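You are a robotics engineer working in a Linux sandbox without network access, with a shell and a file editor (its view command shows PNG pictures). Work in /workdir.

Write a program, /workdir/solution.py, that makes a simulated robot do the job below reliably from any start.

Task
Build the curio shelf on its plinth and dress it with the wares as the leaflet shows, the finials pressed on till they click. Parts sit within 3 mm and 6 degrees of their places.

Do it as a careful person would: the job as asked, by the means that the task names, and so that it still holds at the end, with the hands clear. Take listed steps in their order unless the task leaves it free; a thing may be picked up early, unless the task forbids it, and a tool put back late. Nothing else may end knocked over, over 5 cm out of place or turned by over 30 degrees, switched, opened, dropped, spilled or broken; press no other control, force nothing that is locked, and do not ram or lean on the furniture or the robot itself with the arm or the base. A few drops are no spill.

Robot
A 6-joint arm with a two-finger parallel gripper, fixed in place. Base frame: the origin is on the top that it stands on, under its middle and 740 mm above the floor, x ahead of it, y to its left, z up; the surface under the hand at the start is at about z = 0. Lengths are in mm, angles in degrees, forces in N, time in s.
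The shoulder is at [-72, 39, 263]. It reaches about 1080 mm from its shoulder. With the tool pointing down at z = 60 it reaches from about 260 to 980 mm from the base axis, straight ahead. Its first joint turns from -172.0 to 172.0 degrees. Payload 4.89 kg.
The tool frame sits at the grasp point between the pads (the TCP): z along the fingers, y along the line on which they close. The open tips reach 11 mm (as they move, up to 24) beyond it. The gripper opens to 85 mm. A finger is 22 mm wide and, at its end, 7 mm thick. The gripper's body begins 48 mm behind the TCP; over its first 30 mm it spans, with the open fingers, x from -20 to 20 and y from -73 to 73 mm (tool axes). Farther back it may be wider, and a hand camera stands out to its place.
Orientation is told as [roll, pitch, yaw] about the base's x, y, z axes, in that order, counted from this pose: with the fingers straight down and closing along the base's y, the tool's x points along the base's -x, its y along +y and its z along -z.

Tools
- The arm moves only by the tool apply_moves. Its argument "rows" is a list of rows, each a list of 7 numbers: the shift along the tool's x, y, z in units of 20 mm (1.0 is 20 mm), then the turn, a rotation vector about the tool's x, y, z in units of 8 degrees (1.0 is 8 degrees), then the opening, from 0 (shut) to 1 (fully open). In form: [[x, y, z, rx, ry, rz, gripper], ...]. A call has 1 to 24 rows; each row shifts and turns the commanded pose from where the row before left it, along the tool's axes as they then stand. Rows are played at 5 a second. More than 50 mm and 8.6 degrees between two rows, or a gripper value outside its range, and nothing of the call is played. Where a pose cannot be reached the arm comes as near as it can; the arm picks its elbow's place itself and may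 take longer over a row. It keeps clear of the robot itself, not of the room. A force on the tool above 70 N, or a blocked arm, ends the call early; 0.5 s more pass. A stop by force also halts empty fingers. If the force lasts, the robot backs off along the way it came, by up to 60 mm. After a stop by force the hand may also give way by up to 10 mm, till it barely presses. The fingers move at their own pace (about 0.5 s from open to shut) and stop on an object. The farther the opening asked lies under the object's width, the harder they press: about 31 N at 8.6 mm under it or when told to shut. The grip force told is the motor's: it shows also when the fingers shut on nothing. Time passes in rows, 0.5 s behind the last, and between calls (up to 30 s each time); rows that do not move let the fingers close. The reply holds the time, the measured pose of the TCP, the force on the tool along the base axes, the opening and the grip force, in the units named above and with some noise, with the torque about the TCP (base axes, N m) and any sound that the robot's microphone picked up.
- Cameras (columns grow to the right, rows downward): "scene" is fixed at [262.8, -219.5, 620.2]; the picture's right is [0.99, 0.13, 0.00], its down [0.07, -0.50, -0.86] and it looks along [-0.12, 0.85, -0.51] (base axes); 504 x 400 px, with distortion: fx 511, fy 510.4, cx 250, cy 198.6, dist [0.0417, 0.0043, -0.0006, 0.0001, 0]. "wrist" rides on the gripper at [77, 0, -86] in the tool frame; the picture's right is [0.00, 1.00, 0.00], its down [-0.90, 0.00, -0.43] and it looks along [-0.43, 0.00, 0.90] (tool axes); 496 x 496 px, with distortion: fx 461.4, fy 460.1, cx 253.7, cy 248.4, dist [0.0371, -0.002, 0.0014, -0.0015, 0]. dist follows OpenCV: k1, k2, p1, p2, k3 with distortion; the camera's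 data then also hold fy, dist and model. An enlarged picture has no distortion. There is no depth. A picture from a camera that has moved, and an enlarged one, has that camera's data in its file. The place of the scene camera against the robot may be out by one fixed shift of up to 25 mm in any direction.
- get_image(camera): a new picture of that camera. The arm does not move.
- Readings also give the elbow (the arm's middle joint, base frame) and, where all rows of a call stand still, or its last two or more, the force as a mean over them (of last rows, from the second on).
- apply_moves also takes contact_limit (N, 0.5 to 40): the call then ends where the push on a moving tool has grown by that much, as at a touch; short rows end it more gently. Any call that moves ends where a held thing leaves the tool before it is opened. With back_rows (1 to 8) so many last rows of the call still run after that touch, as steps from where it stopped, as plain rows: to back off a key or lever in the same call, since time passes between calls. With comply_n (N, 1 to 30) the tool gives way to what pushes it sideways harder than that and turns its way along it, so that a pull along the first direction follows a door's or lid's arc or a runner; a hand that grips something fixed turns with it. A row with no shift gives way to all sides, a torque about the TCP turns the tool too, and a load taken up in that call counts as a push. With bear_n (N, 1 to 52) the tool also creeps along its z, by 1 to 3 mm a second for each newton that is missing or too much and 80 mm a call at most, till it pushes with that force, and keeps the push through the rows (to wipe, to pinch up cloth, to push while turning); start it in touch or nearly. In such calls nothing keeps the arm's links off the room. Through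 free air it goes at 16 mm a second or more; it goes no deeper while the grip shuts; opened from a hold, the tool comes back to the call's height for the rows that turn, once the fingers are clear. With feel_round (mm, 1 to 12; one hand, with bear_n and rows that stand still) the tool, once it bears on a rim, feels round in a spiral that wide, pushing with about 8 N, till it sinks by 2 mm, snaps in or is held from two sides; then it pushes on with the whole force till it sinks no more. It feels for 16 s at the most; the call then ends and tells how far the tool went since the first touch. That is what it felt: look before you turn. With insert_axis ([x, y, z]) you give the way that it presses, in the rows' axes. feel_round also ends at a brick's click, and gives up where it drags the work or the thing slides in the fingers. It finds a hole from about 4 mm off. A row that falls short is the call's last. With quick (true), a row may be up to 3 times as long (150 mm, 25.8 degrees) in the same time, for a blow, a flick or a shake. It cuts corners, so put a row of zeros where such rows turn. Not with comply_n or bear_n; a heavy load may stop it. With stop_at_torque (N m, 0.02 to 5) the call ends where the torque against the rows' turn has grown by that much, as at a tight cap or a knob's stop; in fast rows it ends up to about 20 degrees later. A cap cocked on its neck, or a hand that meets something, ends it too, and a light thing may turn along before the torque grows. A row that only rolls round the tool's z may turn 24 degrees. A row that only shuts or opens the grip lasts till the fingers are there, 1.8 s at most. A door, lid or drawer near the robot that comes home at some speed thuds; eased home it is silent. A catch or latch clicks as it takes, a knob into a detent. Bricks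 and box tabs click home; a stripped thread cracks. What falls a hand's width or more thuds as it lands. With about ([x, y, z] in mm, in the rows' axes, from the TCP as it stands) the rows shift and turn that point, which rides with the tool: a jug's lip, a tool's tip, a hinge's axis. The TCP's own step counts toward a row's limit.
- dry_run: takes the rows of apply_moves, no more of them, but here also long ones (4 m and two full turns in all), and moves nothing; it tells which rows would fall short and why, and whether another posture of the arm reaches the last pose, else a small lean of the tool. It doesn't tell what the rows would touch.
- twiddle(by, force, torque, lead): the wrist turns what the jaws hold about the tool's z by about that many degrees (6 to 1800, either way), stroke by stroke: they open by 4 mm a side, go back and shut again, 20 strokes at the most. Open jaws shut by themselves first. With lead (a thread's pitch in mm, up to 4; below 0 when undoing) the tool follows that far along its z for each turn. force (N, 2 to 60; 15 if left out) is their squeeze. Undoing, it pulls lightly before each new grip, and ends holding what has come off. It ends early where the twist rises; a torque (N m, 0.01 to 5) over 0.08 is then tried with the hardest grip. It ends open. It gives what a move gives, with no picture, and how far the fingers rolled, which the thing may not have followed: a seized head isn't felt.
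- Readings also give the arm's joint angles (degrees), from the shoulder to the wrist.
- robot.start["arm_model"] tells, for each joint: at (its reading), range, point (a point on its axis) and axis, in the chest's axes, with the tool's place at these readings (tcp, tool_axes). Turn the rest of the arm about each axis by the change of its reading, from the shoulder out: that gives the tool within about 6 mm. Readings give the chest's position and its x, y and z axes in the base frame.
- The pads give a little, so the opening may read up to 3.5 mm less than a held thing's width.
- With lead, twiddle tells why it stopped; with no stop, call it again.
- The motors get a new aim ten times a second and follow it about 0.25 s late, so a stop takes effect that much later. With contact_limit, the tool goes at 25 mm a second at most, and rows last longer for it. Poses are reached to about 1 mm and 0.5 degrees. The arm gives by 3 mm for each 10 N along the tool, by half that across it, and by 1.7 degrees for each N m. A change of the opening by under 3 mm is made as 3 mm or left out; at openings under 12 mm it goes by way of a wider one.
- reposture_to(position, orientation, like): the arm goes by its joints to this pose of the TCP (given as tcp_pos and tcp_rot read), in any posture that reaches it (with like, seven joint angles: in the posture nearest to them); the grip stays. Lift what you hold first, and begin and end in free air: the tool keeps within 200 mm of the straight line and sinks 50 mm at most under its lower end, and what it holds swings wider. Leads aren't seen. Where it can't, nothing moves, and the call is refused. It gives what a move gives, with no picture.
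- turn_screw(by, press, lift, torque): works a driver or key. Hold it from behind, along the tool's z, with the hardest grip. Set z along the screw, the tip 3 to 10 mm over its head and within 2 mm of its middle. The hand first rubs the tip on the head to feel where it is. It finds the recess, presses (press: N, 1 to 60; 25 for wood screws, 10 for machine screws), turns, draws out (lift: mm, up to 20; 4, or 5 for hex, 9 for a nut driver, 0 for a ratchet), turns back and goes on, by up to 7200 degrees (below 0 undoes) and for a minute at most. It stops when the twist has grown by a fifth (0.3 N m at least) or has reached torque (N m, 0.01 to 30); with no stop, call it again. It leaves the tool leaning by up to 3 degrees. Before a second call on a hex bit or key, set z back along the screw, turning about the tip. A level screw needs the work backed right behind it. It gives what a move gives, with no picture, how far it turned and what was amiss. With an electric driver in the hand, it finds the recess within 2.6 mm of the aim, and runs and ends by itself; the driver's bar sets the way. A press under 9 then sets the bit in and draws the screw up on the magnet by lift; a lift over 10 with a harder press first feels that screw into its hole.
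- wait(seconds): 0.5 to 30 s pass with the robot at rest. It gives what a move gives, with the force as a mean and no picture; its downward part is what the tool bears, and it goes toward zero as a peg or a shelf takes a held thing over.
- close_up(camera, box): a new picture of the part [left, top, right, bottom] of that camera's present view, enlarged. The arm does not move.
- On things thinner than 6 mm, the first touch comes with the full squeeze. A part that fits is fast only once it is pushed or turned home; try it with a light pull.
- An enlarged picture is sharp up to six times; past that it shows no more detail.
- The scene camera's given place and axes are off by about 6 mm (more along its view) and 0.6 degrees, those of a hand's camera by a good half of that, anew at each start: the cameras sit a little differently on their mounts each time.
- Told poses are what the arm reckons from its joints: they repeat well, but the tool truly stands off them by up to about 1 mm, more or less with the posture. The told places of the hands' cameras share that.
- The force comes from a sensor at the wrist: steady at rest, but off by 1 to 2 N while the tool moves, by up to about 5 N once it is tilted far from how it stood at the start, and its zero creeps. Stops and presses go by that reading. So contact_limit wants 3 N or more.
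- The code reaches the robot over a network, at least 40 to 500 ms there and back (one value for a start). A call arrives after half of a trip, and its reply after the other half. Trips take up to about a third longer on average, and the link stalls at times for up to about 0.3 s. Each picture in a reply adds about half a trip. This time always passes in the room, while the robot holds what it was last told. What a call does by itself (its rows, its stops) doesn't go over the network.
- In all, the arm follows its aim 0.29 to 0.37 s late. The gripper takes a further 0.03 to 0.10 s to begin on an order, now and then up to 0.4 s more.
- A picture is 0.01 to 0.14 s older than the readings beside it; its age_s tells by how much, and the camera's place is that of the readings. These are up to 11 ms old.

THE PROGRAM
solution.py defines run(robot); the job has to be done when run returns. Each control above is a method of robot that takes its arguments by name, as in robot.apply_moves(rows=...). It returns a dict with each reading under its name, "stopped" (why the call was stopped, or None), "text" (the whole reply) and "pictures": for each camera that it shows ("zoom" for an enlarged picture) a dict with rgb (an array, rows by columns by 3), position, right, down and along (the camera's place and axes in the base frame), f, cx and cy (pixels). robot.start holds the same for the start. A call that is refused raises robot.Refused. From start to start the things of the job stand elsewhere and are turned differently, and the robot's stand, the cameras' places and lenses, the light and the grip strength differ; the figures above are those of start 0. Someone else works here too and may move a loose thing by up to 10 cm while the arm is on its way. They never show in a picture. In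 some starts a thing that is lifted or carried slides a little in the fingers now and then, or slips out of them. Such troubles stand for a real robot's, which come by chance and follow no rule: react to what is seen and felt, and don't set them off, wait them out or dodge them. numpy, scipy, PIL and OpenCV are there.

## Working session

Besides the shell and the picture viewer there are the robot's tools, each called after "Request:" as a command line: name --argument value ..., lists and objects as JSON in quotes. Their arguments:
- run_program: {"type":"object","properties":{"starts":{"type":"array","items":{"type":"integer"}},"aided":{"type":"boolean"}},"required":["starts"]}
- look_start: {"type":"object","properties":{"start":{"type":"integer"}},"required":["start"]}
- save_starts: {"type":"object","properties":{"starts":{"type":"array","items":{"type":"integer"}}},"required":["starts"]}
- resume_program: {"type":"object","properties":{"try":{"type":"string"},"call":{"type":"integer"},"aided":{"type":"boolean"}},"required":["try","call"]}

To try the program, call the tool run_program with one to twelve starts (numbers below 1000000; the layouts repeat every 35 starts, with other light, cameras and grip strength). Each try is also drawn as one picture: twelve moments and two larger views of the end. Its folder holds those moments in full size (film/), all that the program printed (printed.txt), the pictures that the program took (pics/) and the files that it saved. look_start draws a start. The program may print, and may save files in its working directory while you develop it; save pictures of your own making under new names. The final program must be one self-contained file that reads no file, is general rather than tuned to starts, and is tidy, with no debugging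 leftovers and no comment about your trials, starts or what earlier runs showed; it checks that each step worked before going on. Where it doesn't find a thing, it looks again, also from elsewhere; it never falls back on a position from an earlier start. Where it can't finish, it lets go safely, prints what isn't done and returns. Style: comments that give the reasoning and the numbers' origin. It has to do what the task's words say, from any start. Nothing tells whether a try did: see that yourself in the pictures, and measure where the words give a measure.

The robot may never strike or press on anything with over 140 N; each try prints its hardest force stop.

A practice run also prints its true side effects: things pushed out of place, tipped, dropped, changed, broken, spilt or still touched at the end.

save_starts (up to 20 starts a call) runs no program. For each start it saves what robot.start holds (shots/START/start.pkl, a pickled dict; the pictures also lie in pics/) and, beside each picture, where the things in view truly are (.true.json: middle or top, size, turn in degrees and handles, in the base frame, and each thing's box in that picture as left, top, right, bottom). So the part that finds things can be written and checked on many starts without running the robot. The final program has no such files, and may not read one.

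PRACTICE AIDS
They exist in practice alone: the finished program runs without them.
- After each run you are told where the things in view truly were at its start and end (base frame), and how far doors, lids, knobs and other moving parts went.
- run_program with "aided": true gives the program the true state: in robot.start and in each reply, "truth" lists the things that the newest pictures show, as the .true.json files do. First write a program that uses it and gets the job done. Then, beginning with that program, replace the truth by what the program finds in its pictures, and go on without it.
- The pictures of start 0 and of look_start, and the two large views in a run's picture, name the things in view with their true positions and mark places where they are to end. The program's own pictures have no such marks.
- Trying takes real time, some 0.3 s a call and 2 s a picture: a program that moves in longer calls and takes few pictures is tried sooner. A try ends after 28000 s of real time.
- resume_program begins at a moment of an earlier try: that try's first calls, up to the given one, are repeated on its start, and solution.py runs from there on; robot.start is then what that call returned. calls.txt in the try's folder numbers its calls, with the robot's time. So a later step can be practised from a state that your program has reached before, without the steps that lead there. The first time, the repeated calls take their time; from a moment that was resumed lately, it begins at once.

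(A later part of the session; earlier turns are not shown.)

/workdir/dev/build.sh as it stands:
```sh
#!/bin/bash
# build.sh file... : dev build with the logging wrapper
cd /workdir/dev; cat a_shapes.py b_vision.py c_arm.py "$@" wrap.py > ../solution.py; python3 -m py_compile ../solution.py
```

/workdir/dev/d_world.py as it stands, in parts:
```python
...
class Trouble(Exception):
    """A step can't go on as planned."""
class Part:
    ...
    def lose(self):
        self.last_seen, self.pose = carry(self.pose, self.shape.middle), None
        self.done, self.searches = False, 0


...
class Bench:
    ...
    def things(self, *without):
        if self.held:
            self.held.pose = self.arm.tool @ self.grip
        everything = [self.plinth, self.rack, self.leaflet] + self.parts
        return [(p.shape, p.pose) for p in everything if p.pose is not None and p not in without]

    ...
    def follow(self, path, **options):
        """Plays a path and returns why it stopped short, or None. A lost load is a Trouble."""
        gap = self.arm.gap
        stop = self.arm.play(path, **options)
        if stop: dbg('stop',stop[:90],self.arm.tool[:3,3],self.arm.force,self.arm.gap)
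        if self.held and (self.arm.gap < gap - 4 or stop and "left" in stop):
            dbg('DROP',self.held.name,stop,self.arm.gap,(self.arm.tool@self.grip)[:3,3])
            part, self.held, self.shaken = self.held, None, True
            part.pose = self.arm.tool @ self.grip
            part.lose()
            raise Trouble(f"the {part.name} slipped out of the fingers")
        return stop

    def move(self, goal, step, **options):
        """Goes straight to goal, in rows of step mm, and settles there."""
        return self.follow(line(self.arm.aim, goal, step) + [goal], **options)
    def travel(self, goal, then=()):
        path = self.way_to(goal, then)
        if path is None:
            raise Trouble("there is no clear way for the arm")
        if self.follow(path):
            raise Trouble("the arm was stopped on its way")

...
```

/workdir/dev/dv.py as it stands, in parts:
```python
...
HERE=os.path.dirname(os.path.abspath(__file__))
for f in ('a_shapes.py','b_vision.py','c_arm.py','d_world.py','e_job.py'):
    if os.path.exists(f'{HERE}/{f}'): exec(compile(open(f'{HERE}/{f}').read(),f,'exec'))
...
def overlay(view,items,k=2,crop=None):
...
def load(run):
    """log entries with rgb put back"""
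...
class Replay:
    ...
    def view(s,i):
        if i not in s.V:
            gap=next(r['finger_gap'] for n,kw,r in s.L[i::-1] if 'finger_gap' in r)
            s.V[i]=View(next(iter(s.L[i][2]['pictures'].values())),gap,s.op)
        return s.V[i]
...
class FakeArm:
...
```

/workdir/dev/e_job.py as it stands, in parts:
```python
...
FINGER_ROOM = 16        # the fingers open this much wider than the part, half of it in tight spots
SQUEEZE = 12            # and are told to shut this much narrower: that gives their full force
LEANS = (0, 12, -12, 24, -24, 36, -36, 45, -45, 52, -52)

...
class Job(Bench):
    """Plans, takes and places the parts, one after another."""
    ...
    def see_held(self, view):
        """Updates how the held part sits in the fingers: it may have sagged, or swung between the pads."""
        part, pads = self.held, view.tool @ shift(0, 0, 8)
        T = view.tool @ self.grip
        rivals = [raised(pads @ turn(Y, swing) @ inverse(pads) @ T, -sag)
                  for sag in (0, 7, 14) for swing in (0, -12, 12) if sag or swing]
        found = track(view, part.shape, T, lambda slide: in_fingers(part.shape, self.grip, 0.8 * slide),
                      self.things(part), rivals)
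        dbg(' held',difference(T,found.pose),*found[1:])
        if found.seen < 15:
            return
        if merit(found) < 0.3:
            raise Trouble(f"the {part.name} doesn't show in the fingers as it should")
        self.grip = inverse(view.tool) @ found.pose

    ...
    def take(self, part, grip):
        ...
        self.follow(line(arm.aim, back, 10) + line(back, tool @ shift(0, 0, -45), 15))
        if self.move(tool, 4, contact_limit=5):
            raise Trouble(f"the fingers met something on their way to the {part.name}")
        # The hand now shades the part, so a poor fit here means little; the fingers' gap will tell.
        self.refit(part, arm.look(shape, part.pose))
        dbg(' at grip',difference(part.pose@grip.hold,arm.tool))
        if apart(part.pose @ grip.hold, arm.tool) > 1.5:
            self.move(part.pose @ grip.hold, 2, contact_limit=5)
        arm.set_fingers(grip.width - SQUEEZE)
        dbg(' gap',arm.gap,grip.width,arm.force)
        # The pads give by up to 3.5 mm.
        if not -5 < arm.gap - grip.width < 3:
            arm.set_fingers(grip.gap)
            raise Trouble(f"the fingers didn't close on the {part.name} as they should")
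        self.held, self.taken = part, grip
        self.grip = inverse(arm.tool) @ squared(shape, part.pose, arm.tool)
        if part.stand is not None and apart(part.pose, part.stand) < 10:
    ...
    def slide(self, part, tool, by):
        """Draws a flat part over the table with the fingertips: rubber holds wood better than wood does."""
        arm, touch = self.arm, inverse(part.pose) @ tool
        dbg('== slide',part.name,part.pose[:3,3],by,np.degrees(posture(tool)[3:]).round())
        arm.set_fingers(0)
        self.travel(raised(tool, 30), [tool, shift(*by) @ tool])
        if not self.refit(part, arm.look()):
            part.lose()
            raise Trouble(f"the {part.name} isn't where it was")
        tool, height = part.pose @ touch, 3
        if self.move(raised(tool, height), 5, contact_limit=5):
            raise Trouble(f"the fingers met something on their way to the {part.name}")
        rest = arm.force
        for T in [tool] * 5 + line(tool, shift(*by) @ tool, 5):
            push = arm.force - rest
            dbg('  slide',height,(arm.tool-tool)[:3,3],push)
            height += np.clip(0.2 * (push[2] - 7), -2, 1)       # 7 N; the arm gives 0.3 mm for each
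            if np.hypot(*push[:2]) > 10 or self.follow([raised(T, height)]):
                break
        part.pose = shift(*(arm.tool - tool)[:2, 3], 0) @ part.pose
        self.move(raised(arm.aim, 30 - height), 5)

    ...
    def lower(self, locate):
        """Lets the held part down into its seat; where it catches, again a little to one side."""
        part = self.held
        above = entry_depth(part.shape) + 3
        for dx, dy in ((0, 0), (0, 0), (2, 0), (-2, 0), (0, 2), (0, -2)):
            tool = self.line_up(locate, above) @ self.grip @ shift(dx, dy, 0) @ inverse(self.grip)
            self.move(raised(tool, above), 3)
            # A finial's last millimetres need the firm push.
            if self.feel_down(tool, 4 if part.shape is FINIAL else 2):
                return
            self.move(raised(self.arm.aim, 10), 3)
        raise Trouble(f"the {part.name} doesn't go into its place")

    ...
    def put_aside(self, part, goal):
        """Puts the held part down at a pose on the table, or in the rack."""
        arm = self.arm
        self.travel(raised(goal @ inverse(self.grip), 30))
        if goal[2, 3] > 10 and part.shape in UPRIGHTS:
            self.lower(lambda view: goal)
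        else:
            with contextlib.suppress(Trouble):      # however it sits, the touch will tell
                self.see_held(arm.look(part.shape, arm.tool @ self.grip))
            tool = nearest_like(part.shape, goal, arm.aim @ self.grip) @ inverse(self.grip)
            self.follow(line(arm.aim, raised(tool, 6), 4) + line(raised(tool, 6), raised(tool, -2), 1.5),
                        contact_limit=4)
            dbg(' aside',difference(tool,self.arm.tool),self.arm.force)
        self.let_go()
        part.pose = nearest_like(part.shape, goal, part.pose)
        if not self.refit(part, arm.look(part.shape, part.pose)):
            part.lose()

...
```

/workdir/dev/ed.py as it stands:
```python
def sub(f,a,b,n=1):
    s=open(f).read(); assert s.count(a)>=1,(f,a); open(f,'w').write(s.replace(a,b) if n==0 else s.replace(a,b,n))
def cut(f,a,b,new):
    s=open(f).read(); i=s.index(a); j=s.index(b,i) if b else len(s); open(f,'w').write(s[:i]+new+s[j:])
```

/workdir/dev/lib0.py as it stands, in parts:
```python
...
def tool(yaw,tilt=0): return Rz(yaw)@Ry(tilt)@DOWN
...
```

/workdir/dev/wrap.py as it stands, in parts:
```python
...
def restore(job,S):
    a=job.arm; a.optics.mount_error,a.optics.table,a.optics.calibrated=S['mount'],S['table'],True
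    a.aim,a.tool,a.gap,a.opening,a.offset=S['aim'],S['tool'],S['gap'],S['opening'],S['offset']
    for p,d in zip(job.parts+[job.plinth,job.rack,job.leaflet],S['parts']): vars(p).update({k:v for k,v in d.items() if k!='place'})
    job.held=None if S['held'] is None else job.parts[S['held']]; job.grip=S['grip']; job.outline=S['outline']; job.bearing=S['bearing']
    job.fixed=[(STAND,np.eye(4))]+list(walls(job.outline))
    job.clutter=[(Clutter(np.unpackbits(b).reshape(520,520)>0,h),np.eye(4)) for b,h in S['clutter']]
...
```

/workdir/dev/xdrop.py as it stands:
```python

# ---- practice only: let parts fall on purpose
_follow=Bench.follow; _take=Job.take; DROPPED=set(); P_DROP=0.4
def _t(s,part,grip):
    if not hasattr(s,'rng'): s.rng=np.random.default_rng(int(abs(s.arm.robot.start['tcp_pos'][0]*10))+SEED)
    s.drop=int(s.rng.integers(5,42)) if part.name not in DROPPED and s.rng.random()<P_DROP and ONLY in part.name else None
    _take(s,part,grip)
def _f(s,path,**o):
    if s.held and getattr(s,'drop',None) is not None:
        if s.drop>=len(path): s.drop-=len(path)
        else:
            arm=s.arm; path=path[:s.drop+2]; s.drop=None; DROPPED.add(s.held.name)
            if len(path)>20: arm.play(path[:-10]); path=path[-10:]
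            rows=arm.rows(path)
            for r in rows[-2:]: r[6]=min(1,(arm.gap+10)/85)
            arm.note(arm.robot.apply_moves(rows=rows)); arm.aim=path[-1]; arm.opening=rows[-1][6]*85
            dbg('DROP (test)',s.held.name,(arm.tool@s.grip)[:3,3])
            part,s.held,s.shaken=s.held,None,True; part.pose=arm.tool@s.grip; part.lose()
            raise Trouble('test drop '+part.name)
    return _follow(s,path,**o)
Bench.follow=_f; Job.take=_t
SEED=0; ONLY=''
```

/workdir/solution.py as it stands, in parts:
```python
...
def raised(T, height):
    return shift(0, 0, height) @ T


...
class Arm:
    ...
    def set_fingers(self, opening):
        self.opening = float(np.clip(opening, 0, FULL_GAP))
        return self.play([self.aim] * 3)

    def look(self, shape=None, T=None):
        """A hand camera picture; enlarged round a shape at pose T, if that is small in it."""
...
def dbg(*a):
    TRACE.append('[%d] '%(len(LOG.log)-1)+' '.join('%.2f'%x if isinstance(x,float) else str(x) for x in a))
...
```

View /workdir/v/a.png

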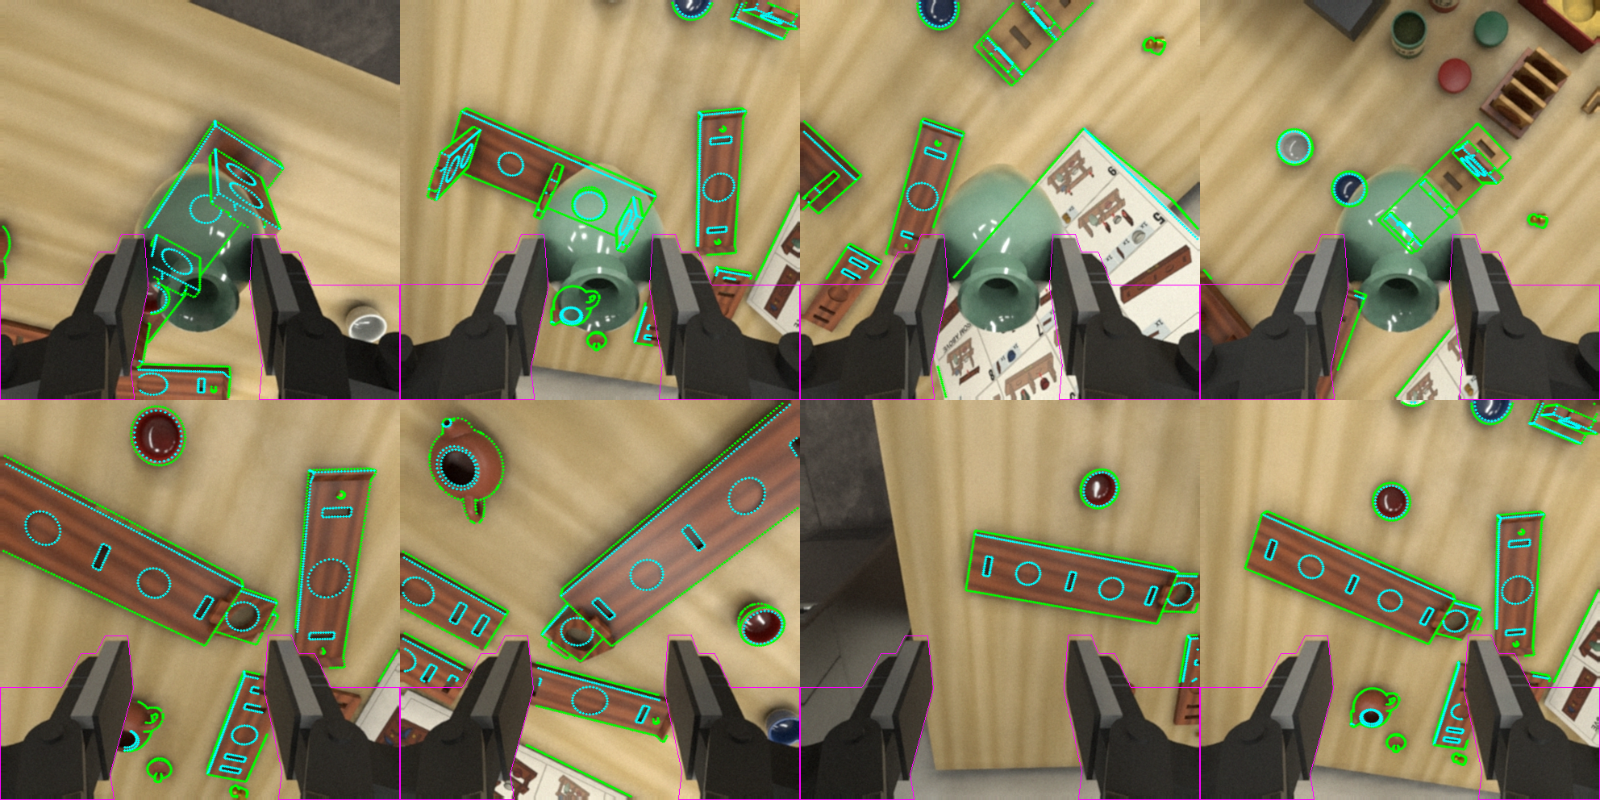

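```bash
cd /workdir/dev; python3 - <<'E'
from ed import *
W='d_world.py'; J='e_job.py'
cut(W,'''        if self.held and (self.arm.gap < gap - 4''','''        return stop

    def move(''','''        if self.held and (self.arm.gap < gap - 4 or stop and "left" in stop):
            part = self.held
            self.arm.set_fingers(0)
            dbg('DROP',self.held.name,stop,self.arm.gap,(self.arm.tool@self.grip)[:3,3])
            if self.arm.gap > 3:        # a tapered part can slide a long way and still be held
                raise Trouble(f"the {part.name} slid in the fingers")
            self.held, self.shaken, part.pose = None, True, self.arm.tool @ self.grip
            part.lose()
            raise Trouble(f"the {part.name} slipped out of the fingers")
''')
sub(J,'''SQUEEZE = 12            # and are told to shut this much narrower: that gives their full force
''','')
sub(J,'arm.set_fingers(grip.width - SQUEEZE)','arm.set_fingers(0)')
sub(J,'''                  for sag in (0, 7, 14) for swing''','''                  for sag in range(0, farthest, 7) for swing''')
sub(J,'''        T = view.tool @ self.grip
        rivals''','''        T, farthest = view.tool @ self.grip, 50 if self.arm.gap < self.taken.width - 6 else 15
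        rivals''')
sub(J,'''        self.travel(raised(goal @ inverse(self.grip), 30))
        if goal[2, 3] > 10''','''        self.travel(raised(goal @ inverse(self.grip), 45))
        if goal[2, 3] > 10''')
sub(J,'''        part = self.held
        axis = tilt_of''','''        part = self.held
        with contextlib.suppress(Trouble):
            self.see_held(self.arm.look())
        axis = tilt_of''')
E
grep -n "goal\[2, 3\] > 10" e_job.py; ./build.sh d_world.py e_job.py; cat xdrop.py >> ../solution.py
```

```text
573:        if goal[2, 3] > 10 and part.shape in UPRIGHTS:
```

Request:
run_program --starts '[17,18,21,22]' --aided true

```text
start 17: the program ran to its end; ended at 863 s after 509 calls; force stops 0; side effects: none; picture: runs/040_start17/film.png
truly, at the start (base frame, mm): shelf plinth middle [264.0, -589.0, 11.0], turned -92.0 degrees; medium upright middle [404.0, -343.0, 48.0], turned -80.0 degrees; medium upright middle [415.0, -406.0, 48.0], turned -80.0 degrees; tallest upright middle [393.0, -280.0, 73.0], turned -80.0 degrees; short upright middle [421.0, -438.0, 38.0], turned -80.0 degrees; tall upright middle [398.0, -312.0, 63.0], turned -80.0 degrees; short upright middle [410.0, -375.0, 38.0], turned -80.0 degrees; long shelf board middle [333.0, -882.0, 5.0], turned -92.0 degrees; short shelf board middle [438.0, -806.0, 5.0], turned -88.0 degrees; top shelf board middle [426.0, -600.0, 9.0], turned -84.0 degrees; show cup middle [153.0, -246.0, 14.0], turned -31.0 degrees; show cup middle [136.0, -455.0, 14.0], turned 82.0 degrees; show cup middle [273.0, -308.0, 14.0], turned 53.0 degrees; bud vase middle [15.0, -417.0, 40.0], turned 158.0 degrees; show teapot middle [114.0, -595.0, 25.0], turned 123.0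 degrees; show teapot lid middle [135.0, -808.0, 14.0], turned 128.0 degrees
truly, at the end (base frame, mm): shelf plinth middle [264.0, -589.0, 11.0], turned -92.0 degrees; medium upright middle [267.0, -470.0, 52.0], turned 89.0 degrees; medium upright middle [264.0, -590.0, 52.0], turned -92.0 degrees; short upright middle [421.0, -438.0, 38.0], turned -80.0 degrees; tall upright middle [266.0, -498.0, 137.0], turned -92.0 degrees; short upright middle [409.0, -375.0, 38.0], turned -80.0 degrees; long shelf board middle [265.0, -542.0, 87.0], turned -92.0 degrees; short shelf board middle [438.0, -806.0, 5.0], turned -88.0 degrees; top shelf board middle [426.0, -600.0, 9.0], turned -84.0 degrees; show cup middle [266.0, -528.0, 33.0], turned -22.0 degrees; show cup middle [465.0, -398.0, 19.0], turned -112.0 degrees; show cup middle [273.0, -308.0, 14.0], turned 53.0 degrees; show teapot middle [114.0, -595.0, 25.0], turned 123.0 degrees; show teapot lid middle [135.0, -808.0, 14.0], turned 128.0 degrees; brass finial middle [177.0, -699.0, 8.0], turned 144.0 degrees; brass finial middle [355.0, -610.0, 8.0], turned -127.0 degrees
Trying again: test drop tallest upright.
Trying again: test drop red cup.
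Trying again: test drop long board.
Trying again: test drop tall upright.
Trying again: the white cup doesn't show in the fingers as it should.
Trying again: the white cup doesn't show in the fingers as it should.
Trying again: test drop white cup.
Trying again: there is no way to take the white cup.
Trying again: there is no way to take the white cup.
Trying again: there is no way to take the white cup.
Trying again: there is no way to take the white cup.
Trying again: there is no way to take the white cup.
Trying again: there is no way to take the white cup.
Trying again: there is no way to take the white cup.
File "solution.py", line 2298, in run | job.build() | File "solution.py", line 2292, in build | raise Trouble(f"the {part.name} couldn't be put in its place") | <run_path>.Trouble: the white cup couldn't be put in its place | 
calls 510 real 440 cpu 129

start 18: the program ran to its end; ended at 898 s after 584 calls; force stops 0; side effects: none; picture: runs/040_start18/film.png
truly, at the start (base frame, mm): shelf plinth middle [146.0, -458.0, 11.0], turned -1.0 degrees; medium upright middle [409.0, -295.0, 48.0], turned -74.0 degrees; medium upright middle [426.0, -357.0, 48.0], turned -74.0 degrees; tallest upright middle [391.0, -234.0, 73.0], turned -74.0 degrees; short upright middle [435.0, -388.0, 38.0], turned -74.0 degrees; tall upright middle [400.0, -265.0, 63.0], turned -74.0 degrees; short upright middle [417.0, -326.0, 38.0], turned -74.0 degrees; long shelf board middle [257.0, -826.0, 5.0], turned 97.0 degrees; short shelf board middle [376.0, -809.0, 5.0], turned -125.0 degrees; top shelf board middle [368.0, -563.0, 9.0], turned -90.0 degrees; show cup middle [279.0, -235.0, 14.0], turned -142.0 degrees; show cup middle [141.0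, -267.0, 14.0], turned 105.0 degrees; show cup middle [126.0, -350.0, 14.0], turned -107.0 degrees; bud vase middle [291.0, -322.0, 40.0], turned 111.0 degrees; show teapot middle [81.0, -753.0, 25.0], turned -22.0 degrees; show teapot lid middle [372.0, -924.0, 14.0], turned -173.0 degrees
truly, at the end (base frame, mm): shelf plinth middle [146.0, -458.0, 11.0], turned -1.0 degrees; medium upright middle [26.0, -456.0, 52.0], turned -1.0 degrees; medium upright middle [145.0, -458.0, 52.0], turned 179.0 degrees; tallest upright middle [265.0, -460.0, 77.0], turned -1.0 degrees; short upright middle [435.0, -388.0, 38.0], turned -74.0 degrees; tall upright middle [400.0, -264.0, 63.0], turned -75.0 degrees; short upright middle [417.0, -326.0, 38.0], turned -74.0 degrees; long shelf board middle [97.0, -457.0, 87.0], turned -1.0 degrees; short shelf board middle [376.0, -809.0, 5.0], turned -125.0 degrees; top shelf board middle [368.0, -563.0, 9.0], turned -90.0 degrees; show cup middle [86.0, -457.0, 33.0], turned 123.0 degrees; show cup middle [141.0, -267.0, 14.0], turned 105.0 degrees; show cup middle [126.0, -350.0, 14.0], turned -107.0 degrees; bud vase middle [208.0, -460.0, 59.0], turned 150.0 degrees; show teapot middle [81.0, -753.0, 25.0], turned -22.0 degrees; show teapot lid middle [372.0, -924.0, 14.0], turned -173.0 degrees
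Trying again: test drop left medium upright.
Trying again: test drop middle medium upright.
Trying again: test drop red cup.
Trying again: test drop tall upright.
Trying again: the tall upright is not to be seen.
Trying again: the tall upright is not to be seen.
Trying again: the tall upright is not to be seen.
Trying again: the tall upright is not to be seen.
Trying again: the tall upright is not to be seen.
Trying again: the tall upright is not to be seen.
Trying again: the tall upright is not to be seen.
Trying again: the tall upright is not to be seen.
Trying again: the tall upright is not to be seen.
File "solution.py", line 2298, in run | job.build() | File "solution.py", line 2292, in build | raise Trouble(f"the {part.name} couldn't be put in its place") | <run_path>.Trouble: the tall upright couldn't be put in its place | 
calls 585 real 450 cpu 138

start 21: the program ran to its end; ended at 919 s after 707 calls; force stops 0; side effects: none; picture: runs/040_start21/film.png
truly, at the start (base frame, mm): shelf plinth middle [393.0, -250.0, 11.0], turned -6.0 degrees; medium upright middle [449.0, 123.0, 48.0], turned -41.0 degrees; medium upright middle [498.0, 81.0, 48.0], turned -41.0 degrees; tallest upright middle [401.0, 164.0, 73.0], turned -41.0 degrees; short upright middle [522.0, 60.0, 38.0], turned -41.0 degrees; tall upright middle [425.0, 143.0, 63.0], turned -41.0 degrees; short upright middle [474.0, 102.0, 38.0], turned -41.0 degrees; long shelf board middle [751.0, -280.0, 5.0], turned -42.0 degrees; short shelf board middle [912.0, -250.0, 5.0], turned 123.0 degrees; top shelf board middle [645.0, -56.0, 9.0], turned -48.0 degrees; show cup middle [308.0, -27.0, 14.0], turned 14.0 degrees; show cup middle [311.0, 110.0, 14.0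], turned -114.0 degrees; show cup middle [609.0, -225.0, 14.0], turned 143.0 degrees; bud vase middle [476.0, -86.0, 40.0], turned -72.0 degrees; show teapot middle [671.0, -361.0, 25.0], turned -109.0 degrees; show teapot lid middle [771.0, -477.0, 14.0], turned -15.0 degrees
truly, at the end (base frame, mm): shelf plinth middle [393.0, -250.0, 11.0], turned -6.0 degrees; medium upright middle [274.0, -239.0, 52.0], turned 174.0 degrees; medium upright middle [393.0, -250.0, 52.0], turned -6.0 degrees; tallest upright middle [415.0, 151.0, 82.0], turned -40.0 degrees; short upright middle [522.0, 60.0, 38.0], turned -41.0 degrees; tall upright middle [425.0, 143.0, 63.0], turned -41.0 degrees; short upright middle [474.0, 102.0, 38.0], turned -41.0 degrees; long shelf board middle [751.0, -280.0, 5.0], turned -42.0 degrees; short shelf board middle [912.0, -250.0, 5.0], turned 123.0 degrees; top shelf board middle [645.0, -56.0, 9.0], turned -48.0 degrees; show cup middle [308.0, -27.0, 14.0], turned 14.0 degrees; show cup middle [311.0, 110.0, 14.0], turned -114.0 degrees; show cup middle [609.0, -225.0, 14.0], turned 143.0 degrees; bud vase middle [476.0, -86.0, 40.0], turned -72.0 degrees; show teapot middle [671.0, -361.0, 25.0], turned -109.0 degrees; show teapot lid middle [771.0, -477.0, 14.0], turned -15.0 degrees
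Trying again: test drop left medium upright.
Trying again: test drop tallest upright.
Trying again: the tallest upright is not to be seen.
Trying again: the tallest upright is not to be seen.
Trying again: the tallest upright is not to be seen.
Trying again: the tallest upright is not to be seen.
Trying again: the tallest upright is not to be seen.
Trying again: the tallest upright is not to be seen.
Trying again: the tallest upright is not to be seen.
Trying again: the tallest upright is not to be seen.
Trying again: the tallest upright is not to be seen.
File "solution.py", line 2298, in run | job.build() | File "solution.py", line 2292, in build | raise Trouble(f"the {part.name} couldn't be put in its place") | <run_path>.Trouble: the tallest upright couldn't be put in its place | 
calls 708 real 469 cpu 155

start 22: the program ran to its end; ended at 405 s after 207 calls; force stops 0; side effects: none; picture: runs/040_start22/film.png
truly, at the start (base frame, mm): shelf plinth middle [249.0, -610.0, 11.0], turned -92.0 degrees; medium upright middle [386.0, -338.0, 48.0], turned -93.0 degrees; medium upright middle [384.0, -402.0, 48.0], turned -93.0 degrees; tallest upright middle [389.0, -274.0, 73.0], turned -93.0 degrees; short upright middle [382.0, -434.0, 38.0], turned -93.0 degrees; tall upright middle [388.0, -306.0, 63.0], turned -93.0 degrees; short upright middle [385.0, -370.0, 38.0], turned -93.0 degrees; long shelf board middle [327.0, -864.0, 5.0], turned -86.0 degrees; short shelf board middle [450.0, -800.0, 5.0], turned -90.0 degrees; top shelf board middle [399.0, -601.0, 9.0], turned 105.0 degrees; show cup middle [252.0, -328.0, 14.0], turned -90.0 degrees; show cup middle [56.0, -417.0, 14.0], turned 146.0 degrees; show cup middle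 [492.0, -288.0, 14.0], turned 62.0 degrees; bud vase middle [207.0, -417.0, 40.0], turned 82.0 degrees; show teapot middle [211.0, -896.0, 25.0], turned -127.0 degrees; show teapot lid middle [150.0, -570.0, 14.0], turned -155.0 degrees
truly, at the end (base frame, mm): shelf plinth middle [249.0, -610.0, 11.0], turned -92.0 degrees; medium upright middle [252.0, -489.0, 52.0], turned 89.0 degrees; medium upright middle [249.0, -609.0, 52.0], turned -92.0 degrees; tallest upright middle [383.0, -501.0, 21.0], turned 105.0 degrees; short upright middle [382.0, -427.0, 39.0], turned -93.0 degrees; tall upright middle [388.0, -306.0, 63.0], turned -93.0 degrees; short upright middle [385.0, -370.0, 38.0], turned -93.0 degrees; long shelf board middle [327.0, -864.0, 5.0], turned -86.0 degrees; short shelf board middle [450.0, -800.0, 5.0], turned -90.0 degrees; top shelf board middle [399.0, -602.0, 9.0], turned 105.0 degrees; show cup middle [252.0, -328.0, 14.0], turned -90.0 degrees; show cup middle [56.0, -417.0, 14.0], turned 146.0 degrees; show cup middle [492.0, -288.0, 14.0], turned 62.0 degrees; bud vase middle [207.0, -417.0, 40.0], turned 82.0 degrees; show teapot middle [211.0, -896.0, 25.0], turned -127.0 degrees; show teapot lid middle [150.0, -570.0, 14.0], turned -155.0 degrees
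Trying again: test drop tallest upright.
Trying again: there is no way to take the tallest upright.
Trying again: there is no way to take the tallest upright.
Trying again: there is no way to take the tallest upright.
Trying again: there is no way to take the tallest upright.
Trying again: there is no way to take the tallest upright.
Trying again: there is no way to take the tallest upright.
Trying again: there is no way to take the tallest upright.
Trying again: there is no way to take the tallest upright.
Trying again: there is no way to take the tallest upright.
File "solution.py", line 2298, in run | job.build() | File "solution.py", line 2292, in build | raise Trouble(f"the {part.name} couldn't be put in its place") | <run_path>.Trouble: the tallest upright couldn't be put in its place | 
calls 208 real 252 cpu 104
```

```bash
cd /workdir/dev; for s in 17 18 21 22; do echo "--- $s"; grep -E "DROP|FOUND|UPSET|\] near|==" ../runs/040_start$s/trace.txt | cut -c1-135 | uniq | head -42; done
```

```text
--- 17
[77] == left medium upright put_home [ 404.92 -342.41   17.95] [ 268.27 -469.28   21.99] [   0.   90. -161.] [-0. 90. 10.]
[109] == middle medium upright put_home [ 416.45 -405.37   17.96] [ 264.7  -589.11   21.56] [ 0. 90. 17.] [-0. 90.  8.]
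[139] == tallest upright put_home [ 393.39 -279.46   17.94] [ 261.37 -709.28   21.43] [ 0. 90. 22.] [-0. 90.  7.]
[150] DROP (test) tallest upright [ 394.13 -304.55  171.77]
[163] near tallest upright [ 394.29 -304.84  226.77] 4
[175] FOUND tallest upright [ 393.04 -280.4    72.92] [-0. -0.  1.] 0.94
[175] == tallest upright put_home [ 393.04 -280.4    17.92] [ 261.37 -709.28   21.43] [23. 84. 14.] [24. 87.  6.]
[209] == red cup put_home [ 155.25 -245.67   -0.09] [ 266.94 -528.6    19.17] [24. 92. -5.] [24. 90. -0.]
[225] DROP (test) red cup [ 266.37 -528.4    24.31]
[238] near red cup [ 266.3  -528.39   38.3 ] 4
[250] FOUND red cup [ 266.62 -528.46   31.28] [0. 0. 1.] 0.98
[254] == vase put_home [  17.31 -416.52    0.03] [ 263.65 -650.9    19.12] [-10. 112.  64.] [-22.  80. -24.]
[282] == long board put_home [ 334.39 -881.04   -0.28] [ 265.76 -541.13   81.39] [-12.  92.  11.] [-12.  92.  10.]
[293] DROP (test) long board [ 333.65 -881.31  118.95]
[306] near long board [ 333.64 -881.31  123.95] 4
[318] FOUND long board [ 333.45 -881.37    5.  ] [ 0. -0.  1.] 0.92
[318] == long board put_home [ 333.45 -881.37    0.  ] [ 265.76 -541.13   81.39] [ 0. 90. 11.] [-0. 90.  9.]
[350] == tall upright put_home [ 399.15 -310.94   17.95] [ 267.06 -496.87   91.68] [ 0. 90. 20.] [ 0. 90. 10.]
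[368] DROP (test) tall upright [ 267.01 -496.58  101.8 ]
[381] near tall upright [ 266.81 -496.69  146.8 ] 4
[393] FOUND tall upright [ 267.3  -497.62  136.95] [0. 0. 1.] 0.91
[396] == white cup put_home [ 136.52 -454.15    0.5 ] [ 265.64 -545.02   89.07] [ 0. 90. -7.] [  -0.   90. -161.]
[422] == white cup put_home [ 554.82 -188.78    0.59] [ 265.64 -545.02   89.07] [ 0. 90. -6.] [   0.   90. -161.]
[448] == white cup put_home [ 553.01 -188.36    0.44] [ 265.64 -545.02   89.07] [-0. 90. 34.] [   0.   90. -161.]
[459] DROP (test) white cup [ 486.89 -343.15  228.31]
[472] near white cup [ 487.29 -343.31  242.31] 4
[484] FOUND white cup [ 465.42 -398.4    20.  ] [-0.05  0.81  0.59] 0.77
--- 18
[79] == left medium upright put_home [ 407.88 -296.93   18.09] [  25.33 -456.7    22.25] [23. 84. 13.] [ -4. 114. -99.]
[90] DROP (test) left medium upright [ 172.95 -446.49  122.65]
[119] near left medium upright [ 168.89 -443.78  152.25] 4
[131] FOUND left medium upright [ 180.2  -402.22   20.77] [-0.91 -0.38  0.17] 0.96
[131] == left medium upright put_home [ 153.06 -390.57   15.53] [  25.33 -456.7    22.25] [ 30. 131. -18.] [ -1. 124.  88.]
[162] == middle medium upright put_home [ 425.14 -358.56   18.09] [ 145.49 -458.84   21.28] [ 0. 90. 15.] [-0. 90. 85.]
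[173] DROP (test) middle medium upright [ 146.14 -458.7    99.03]
[186] near middle medium upright [ 146.27 -458.6   129.03] 4
[198] FOUND middle medium upright [ 145.1  -458.78   52.11] [0. 0. 1.] 0.93
[198] == tallest upright put_home [ 390.63 -235.3    18.09] [ 265.47 -461.07   21.07] [ 0. 90. 20.] [ -0.  90. -80.]
[231] == red cup put_home [ 277.84 -235.23   -0.23] [  84.69 -457.4    18.61] [-0. 90. -1.] [-0. 90. 47.]
[242] DROP (test) red cup [  84.66 -457.93   71.44]
[255] near red cup [  84.76 -457.93   85.44] 4
[267] FOUND red cup [  85.45 -458.78   31.99] [ 0. -0.  1.] 0.97
[271] == vase put_home [ 289.71 -322.8    -0.03] [ 206.66 -460.06   18.39] [-0. 90. -3.] [ -0.  90. -57.]
[299] == long board put_home [ 256.23 -827.04    0.24] [  97.06 -457.35   82.07] [ 0. 90. -2.] [-0. 90. 79.]
[332] == tall upright put_home [ 399.25 -266.12   18.09] [  53.47 -457.4    92.41] [-11.  94.  20.] [ -2. 102.  79.]
[343] DROP (test) tall upright [ 400.44 -264.93  148.52]
[356] near tall upright [ 400.42 -264.92  193.52] 4
[422] near tall upright [389.13 -96.4   45.  ] 4
[448] near tall upright [262.2  -14.94  45.03] 4
[460] near tall upright [384.71  47.3   45.01] 4
[472] near tall upright [ 400.42 -264.92  193.52] 4
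[539] near tall upright [389.31 -96.03  45.  ] 4
[551] near tall upright [384.85  72.81  45.  ] 4
[575] near tall upright [384.86  57.46  45.  ] 4
--- 21
[77] == left medium upright put_home [449.81 123.09  18.05] [ 274.12 -238.37   21.88] [  -0.   90. -141.] [ -0.  90. -68.]
[91] DROP (test) left medium upright [ 274.85 -238.33  122.08]
[104] near left medium upright [ 274.54 -238.29  152.08] 4
[116] FOUND left medium upright [ 268.89 -220.88   27.07] [-1. -0.  0.] 0.86
[116] == left medium upright put_home [ 239.56 -227.19   27.07] [ 274.12 -238.37   21.88] [ 21. 120. 128.] [ 46. 122. -27.]
[149] == middle medium upright put_home [498.37  81.41  18.05] [ 393.89 -248.82   21.88] [-0. 90. 34.] [ -0.  90. -50.]
[179] == tallest upright put_home [401.25 164.78  18.05] [ 513.49 -260.58   21.82] [-0. 90. 46.] [ -0.  90. -39.]
[190] DROP (test) tallest upright [446.41 113.52 172.49]
[203] near tallest upright [446.4  113.62 227.49] 4
[267] near tallest upright [300.25 211.43  55.08] 4
[402] near tallest upright [301.02 251.41  54.99] 4
[446] near tallest upright [274.1  279.3   55.01] 4
[475] near tallest upright [446.4  113.62 227.49] 4
[539] near tallest upright [303.79 215.11  55.08] 4
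[592] near tallest upright [301.07 251.22  54.99] 4
[654] near tallest upright [274.43 278.84  55.01] 4
--- 22
[83] == right finial put_aside [ 492.42 -888.64    7.45] [ 605.41 -169.75    7.5 ] [-24.  94.  10.] [   5.   67. -103.]
[101] == left medium upright put_home [ 387.32 -336.69   18.02] [ 253.33 -489.01   22.12] [   0.   90. -150.] [ 0. 90.  8.]
[132] == middle medium upright put_home [ 384.62 -400.63   18.02] [ 250.41 -609.54   21.76] [ 0. 90. 26.] [ 0. 90.  7.]
[162] == tallest upright put_home [ 390.01 -272.75   18.01] [ 247.04 -729.36   21.53] [ 0. 90. 35.] [ 0. 90.  6.]
[173] DROP (test) tallest upright [ 373.34 -477.97  171.82]
[186] near tallest upright [ 373.04 -478.4   226.82] 4
[198] FOUND tallest upright [ 384.01 -500.42   21.63] [ 0.99 -0.02  0.1 ] 0.93
```

```bash
cd /workdir/dev; sed -n '/^\[356\] near/,/^\[422\]/p' ../runs/040_start18/trace.txt | cut -c1-130 | head -24; echo; sed -n '/^\[203\] near/,/^\[267\]/p' ../runs/040_start21/trace.txt | cut -c1-130| head -24; echo;  sed -n '/^\[186\] near/,$p' ../runs/040_start22/trace.txt | cut -c1-130| grep -v anyhow | head -16; sed -n '/^\[396\] ==/,/^\[448\]/p' ../runs/040_start17/trace.txt | cut -c1-130 | head -30
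cat > t46.py <<'E'
from dv import *
# t46.py run:call[:snap] ... : views before the call, with all known things drawn
ims=[]
for a in sys.argv[1:]:
    run,call=a.split(':')[:2]; call=int(call); R=Replay(run); SS=pickle.load(open(R.d+'/snaps.pkl','rb')); S=next((S for S in SS if S['call']>=call),SS[-1]); j=Job(FakeArm()); restore(j,S)
    c=[i for i,(n,k,r) in enumerate(R.L) if n in('get_image','close_up') and i<=call][-4:]
    ims.append(np.hstack([cv2.resize(overlay(R.view(i),j.things(),1),(450,450)) for i in c]))
cv2.imwrite('../v/a.png',np.vstack(ims))
E
OMP_NUM_THREADS=1 python3 t46.py 040_start18:356 040_start21:203 040_start22:198 040_start17:484
```

```text
[356] near tall upright [ 400.42 -264.92  193.52] 4
[356]   anyhow [ 360.8  -145.95   32.76] [ 0.24 -0.05  0.97] 0.40 0.77465796 2109.24 0.00 -19.83
[356]   anyhow [ 360.94 -147.75   36.53] [ 0.08 -0.08  0.99] 0.37 0.71926147 2048.99 0.00 -17.10
[356]   anyhow [ 360.19 -146.43   32.76] [ 0.17 -0.02  0.98] 0.34 0.7639835 1913.14 0.00 -19.95
[356]   anyhow [ 356.91 -107.2   -10.99] [-0.99 -0.08  0.06] 0.40 0.6961086 2484.36 0.00 -21.15
[356]   anyhow [ 361.51 -146.26   30.67] [0.24 0.13 0.96] 0.38 0.7852088 2217.37 0.00 -22.56
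[356]   anyhow [ 360.63 -164.43   25.96] [0.19 0.14 0.97] 0.32 0.79970056 1939.78 0.00 -27.74
[356]   anyhow [ 361.25 -148.45   34.55] [ 0.18 -0.05  0.98] 0.40 0.7562385 1857.92 0.00 -18.44
[356]   anyhow [ 365.07 -105.94   -3.78] [-1.    0.06  0.07] 0.39 0.6921775 2548.61 0.00 -13.48
[356]   check tallest upright 1.80 0.82 0.99846584 590.29
[356]   check lower short upright 0.34 0.83 0.99993473 1251.64
[356]   check upper short upright 1.00 0.87 0.9970437 1273.55
[422] near tall upright [389.13 -96.4   45.  ] 4

[203] near tallest upright [446.4  113.62 227.49] 4
[203]   anyhow [296.72 212.73  31.88] [-0.16 -0.17  0.97] 0.33 0.7817881 1997.90 0.00 -30.68
[203]   anyhow [306.53 220.93  48.24] [0.02 0.03 1.  ] 0.34 0.7249192 1959.38 0.00 -14.69
[203]   anyhow [297.77 214.57  32.77] [0.06 0.17 0.98] 0.30 0.801402 1972.81 0.00 -31.32
[203]   anyhow [306.36 218.77  50.65] [0.04 0.1  0.99] 0.38 0.714013 1874.97 0.00 -13.08
[203]   anyhow [300.74 215.54  41.21] [ 0.04 -0.01  1.  ] 0.32 0.7775527 1951.07 0.00 -21.48
[203]   anyhow [301.1  215.45  47.8 ] [-0.02 -0.27  0.96] 0.33 0.72749764 1941.44 0.00 -16.06
[203]   anyhow [300.19 214.08  48.95] [0.03 0.07 1.  ] 0.38 0.72493345 1909.93 0.00 -14.50
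[203]   anyhow [293.56 208.14  39.14] [-0.04  0.08  1.  ] 0.29 0.7671053 1962.18 0.00 -24.07
[203]   check red cup 2.84 0.67 0.87402755 1141.16
[203]   check vase 2.74 0.69 0.91397744 634.44
[203]   check tall upright 1.24 0.72 0.99814355 1623.29
[203]   check white cup 1.94 0.88 0.9622407 1257.97
[203]   check lower short upright 1.36 0.81 0.9998954 888.93
[203]   check upper short upright 1.25 0.83 1.0 1253.69
[267] near tallest upright [300.25 211.43  55.08] 4

[186] near tallest upright [ 373.04 -478.4   226.82] 4
[198] close tallest upright [ 384.22 -500.33   20.59] 4
[198] FOUND tallest upright [ 384.01 -500.42   21.63] [ 0.99 -0.02  0.1 ] 0.93
[198]   check left medium upright 0.47 0.76 0.9999764 1393.20
[198]   check middle medium upright 0.33 0.70 0.99955004 1297.62
[198]   check red cup 1.46 0.72 0.81602645 1029.07
[198]   check vase 2.41 0.63 0.8607548 895.73
[198]   check tall upright 0.53 0.89 0.95095444 1713.41
[198]   check lower short upright 0.32 0.78 0.99398285 1233.49
[198]   check upper short upright 1.15 0.49 0.96872824 1125.42
[198]   check blue cup 1.05 0.74 0.8827716 1051.28
[198]   check top board 0.28 0.81 0.9693961 3339.59
[198]   check lid 1.28 0.73 0.99617094 464.15
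[198] TROUBLE there is no way to take the tallest upright
[199] TROUBLE there is no way to take the tallest upright
[200] TROUBLE there is no way to take the tallest upright
[396] == white cup put_home [ 136.52 -454.15    0.5 ] [ 265.64 -545.02   89.07] [ 0. 90. -7.] [  -0.   90. -161.]
[399]  refit white cup [-0.23  0.25  0.25  0.07 -0.02  0.04] 0.92 0.99377483 309.03
[402]  refit white cup [-0.01  0.18 -0.13 -0.08  0.02  0.04] 0.74 0.95276916 307.26
[402]  at grip [-0.36 -0.    0.56  0.12  0.01 -0.21]
[403]  gap 47.20 48 [-0.22  0.21  0.59]
[405]  held [-0.35 -0.48 -0.21 -0.75  0.2   0.02] 0.79 0.9739957 224.52
[409]  held [ 0.01 -0.16 -0.09 -0.25  0.06  0.01] 0.72 0.2945513 228.45
[409] TROUBLE the white cup doesn't show in the fingers as it should
[411]  held [-0.02 -0.12 -0.07 -0.22  0.08 -0.  ] 0.83 0.5310502 224.69
[415]  held [-0.15 -0.11 -0.2   0.05  0.23  0.01] 0.69 0.9624416 224.86
[416] stop stopped in row 16: the force on the tool changed by as much as was asked; the commanded po [ 555.06 -189.56   28.55] [-
[416]  aside [ 0.02 -0.21 -0.43 -0.1  -0.16  0.  ] [-0.2  0.3  0.7]
[419]  refit white cup [ 0.01  0.24  0.63  0.08 -0.02  0.07] 0.90 0.99873614 310.16
[422]  refit white cup [ 0.71  0.27 -0.04 -0.02  0.01 -0.05] 0.96 0.98157704 318.82
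[422] == white cup put_home [ 554.82 -188.78    0.59] [ 265.64 -545.02   89.07] [ 0. 90. -6.] [   0.   90. -161.]
[425]  refit white cup [-0.52  0.04  0.26  0.09 -0.02  0.02] 0.89 0.99166137 309.29
[428]  refit white cup [-0.15  0.46 -0.02 -0.11  0.    0.07] 0.73 0.9343705 307.67
[428]  at grip [-0.56  0.41 -0.63 -0.07  0.12 -0.19]
[429]  gap 46.80 48 [-0.24 -0.01  0.7 ]
[431]  held [ 0.09 -0.49 -0.33 -0.52 -0.05  0.01] 0.70 0.9573796 222.56
[435]  held [ 0.09 -0.18 -0.07 -0.24 -0.06 -0.  ] 0.74 0.28573745 231.89
[435] TROUBLE the white cup doesn't show in the fingers as it should
[437]  held [ 0.09 -0.12 -0.03 -0.2  -0.01 -0.01] 0.83 0.52788407 231.88
[441]  held [ 0.11 -2.14 -4.6   0.8  -0.15 -0.01] 0.78 0.9599217 242.91
[442]  aside [ 0.07 -0.24  1.99  0.15  0.02 -0.01] [-0.4  0.1 -0.2]
[445]  refit white cup [-0.13  2.42  0.42  0.01 -0.01  0.01] 0.94 0.9977519 309.84
[448]  refit white cup [ 0.3  -0.13  0.02 -0.01  0.   -0.05] 0.94 0.9834527 318.56
```

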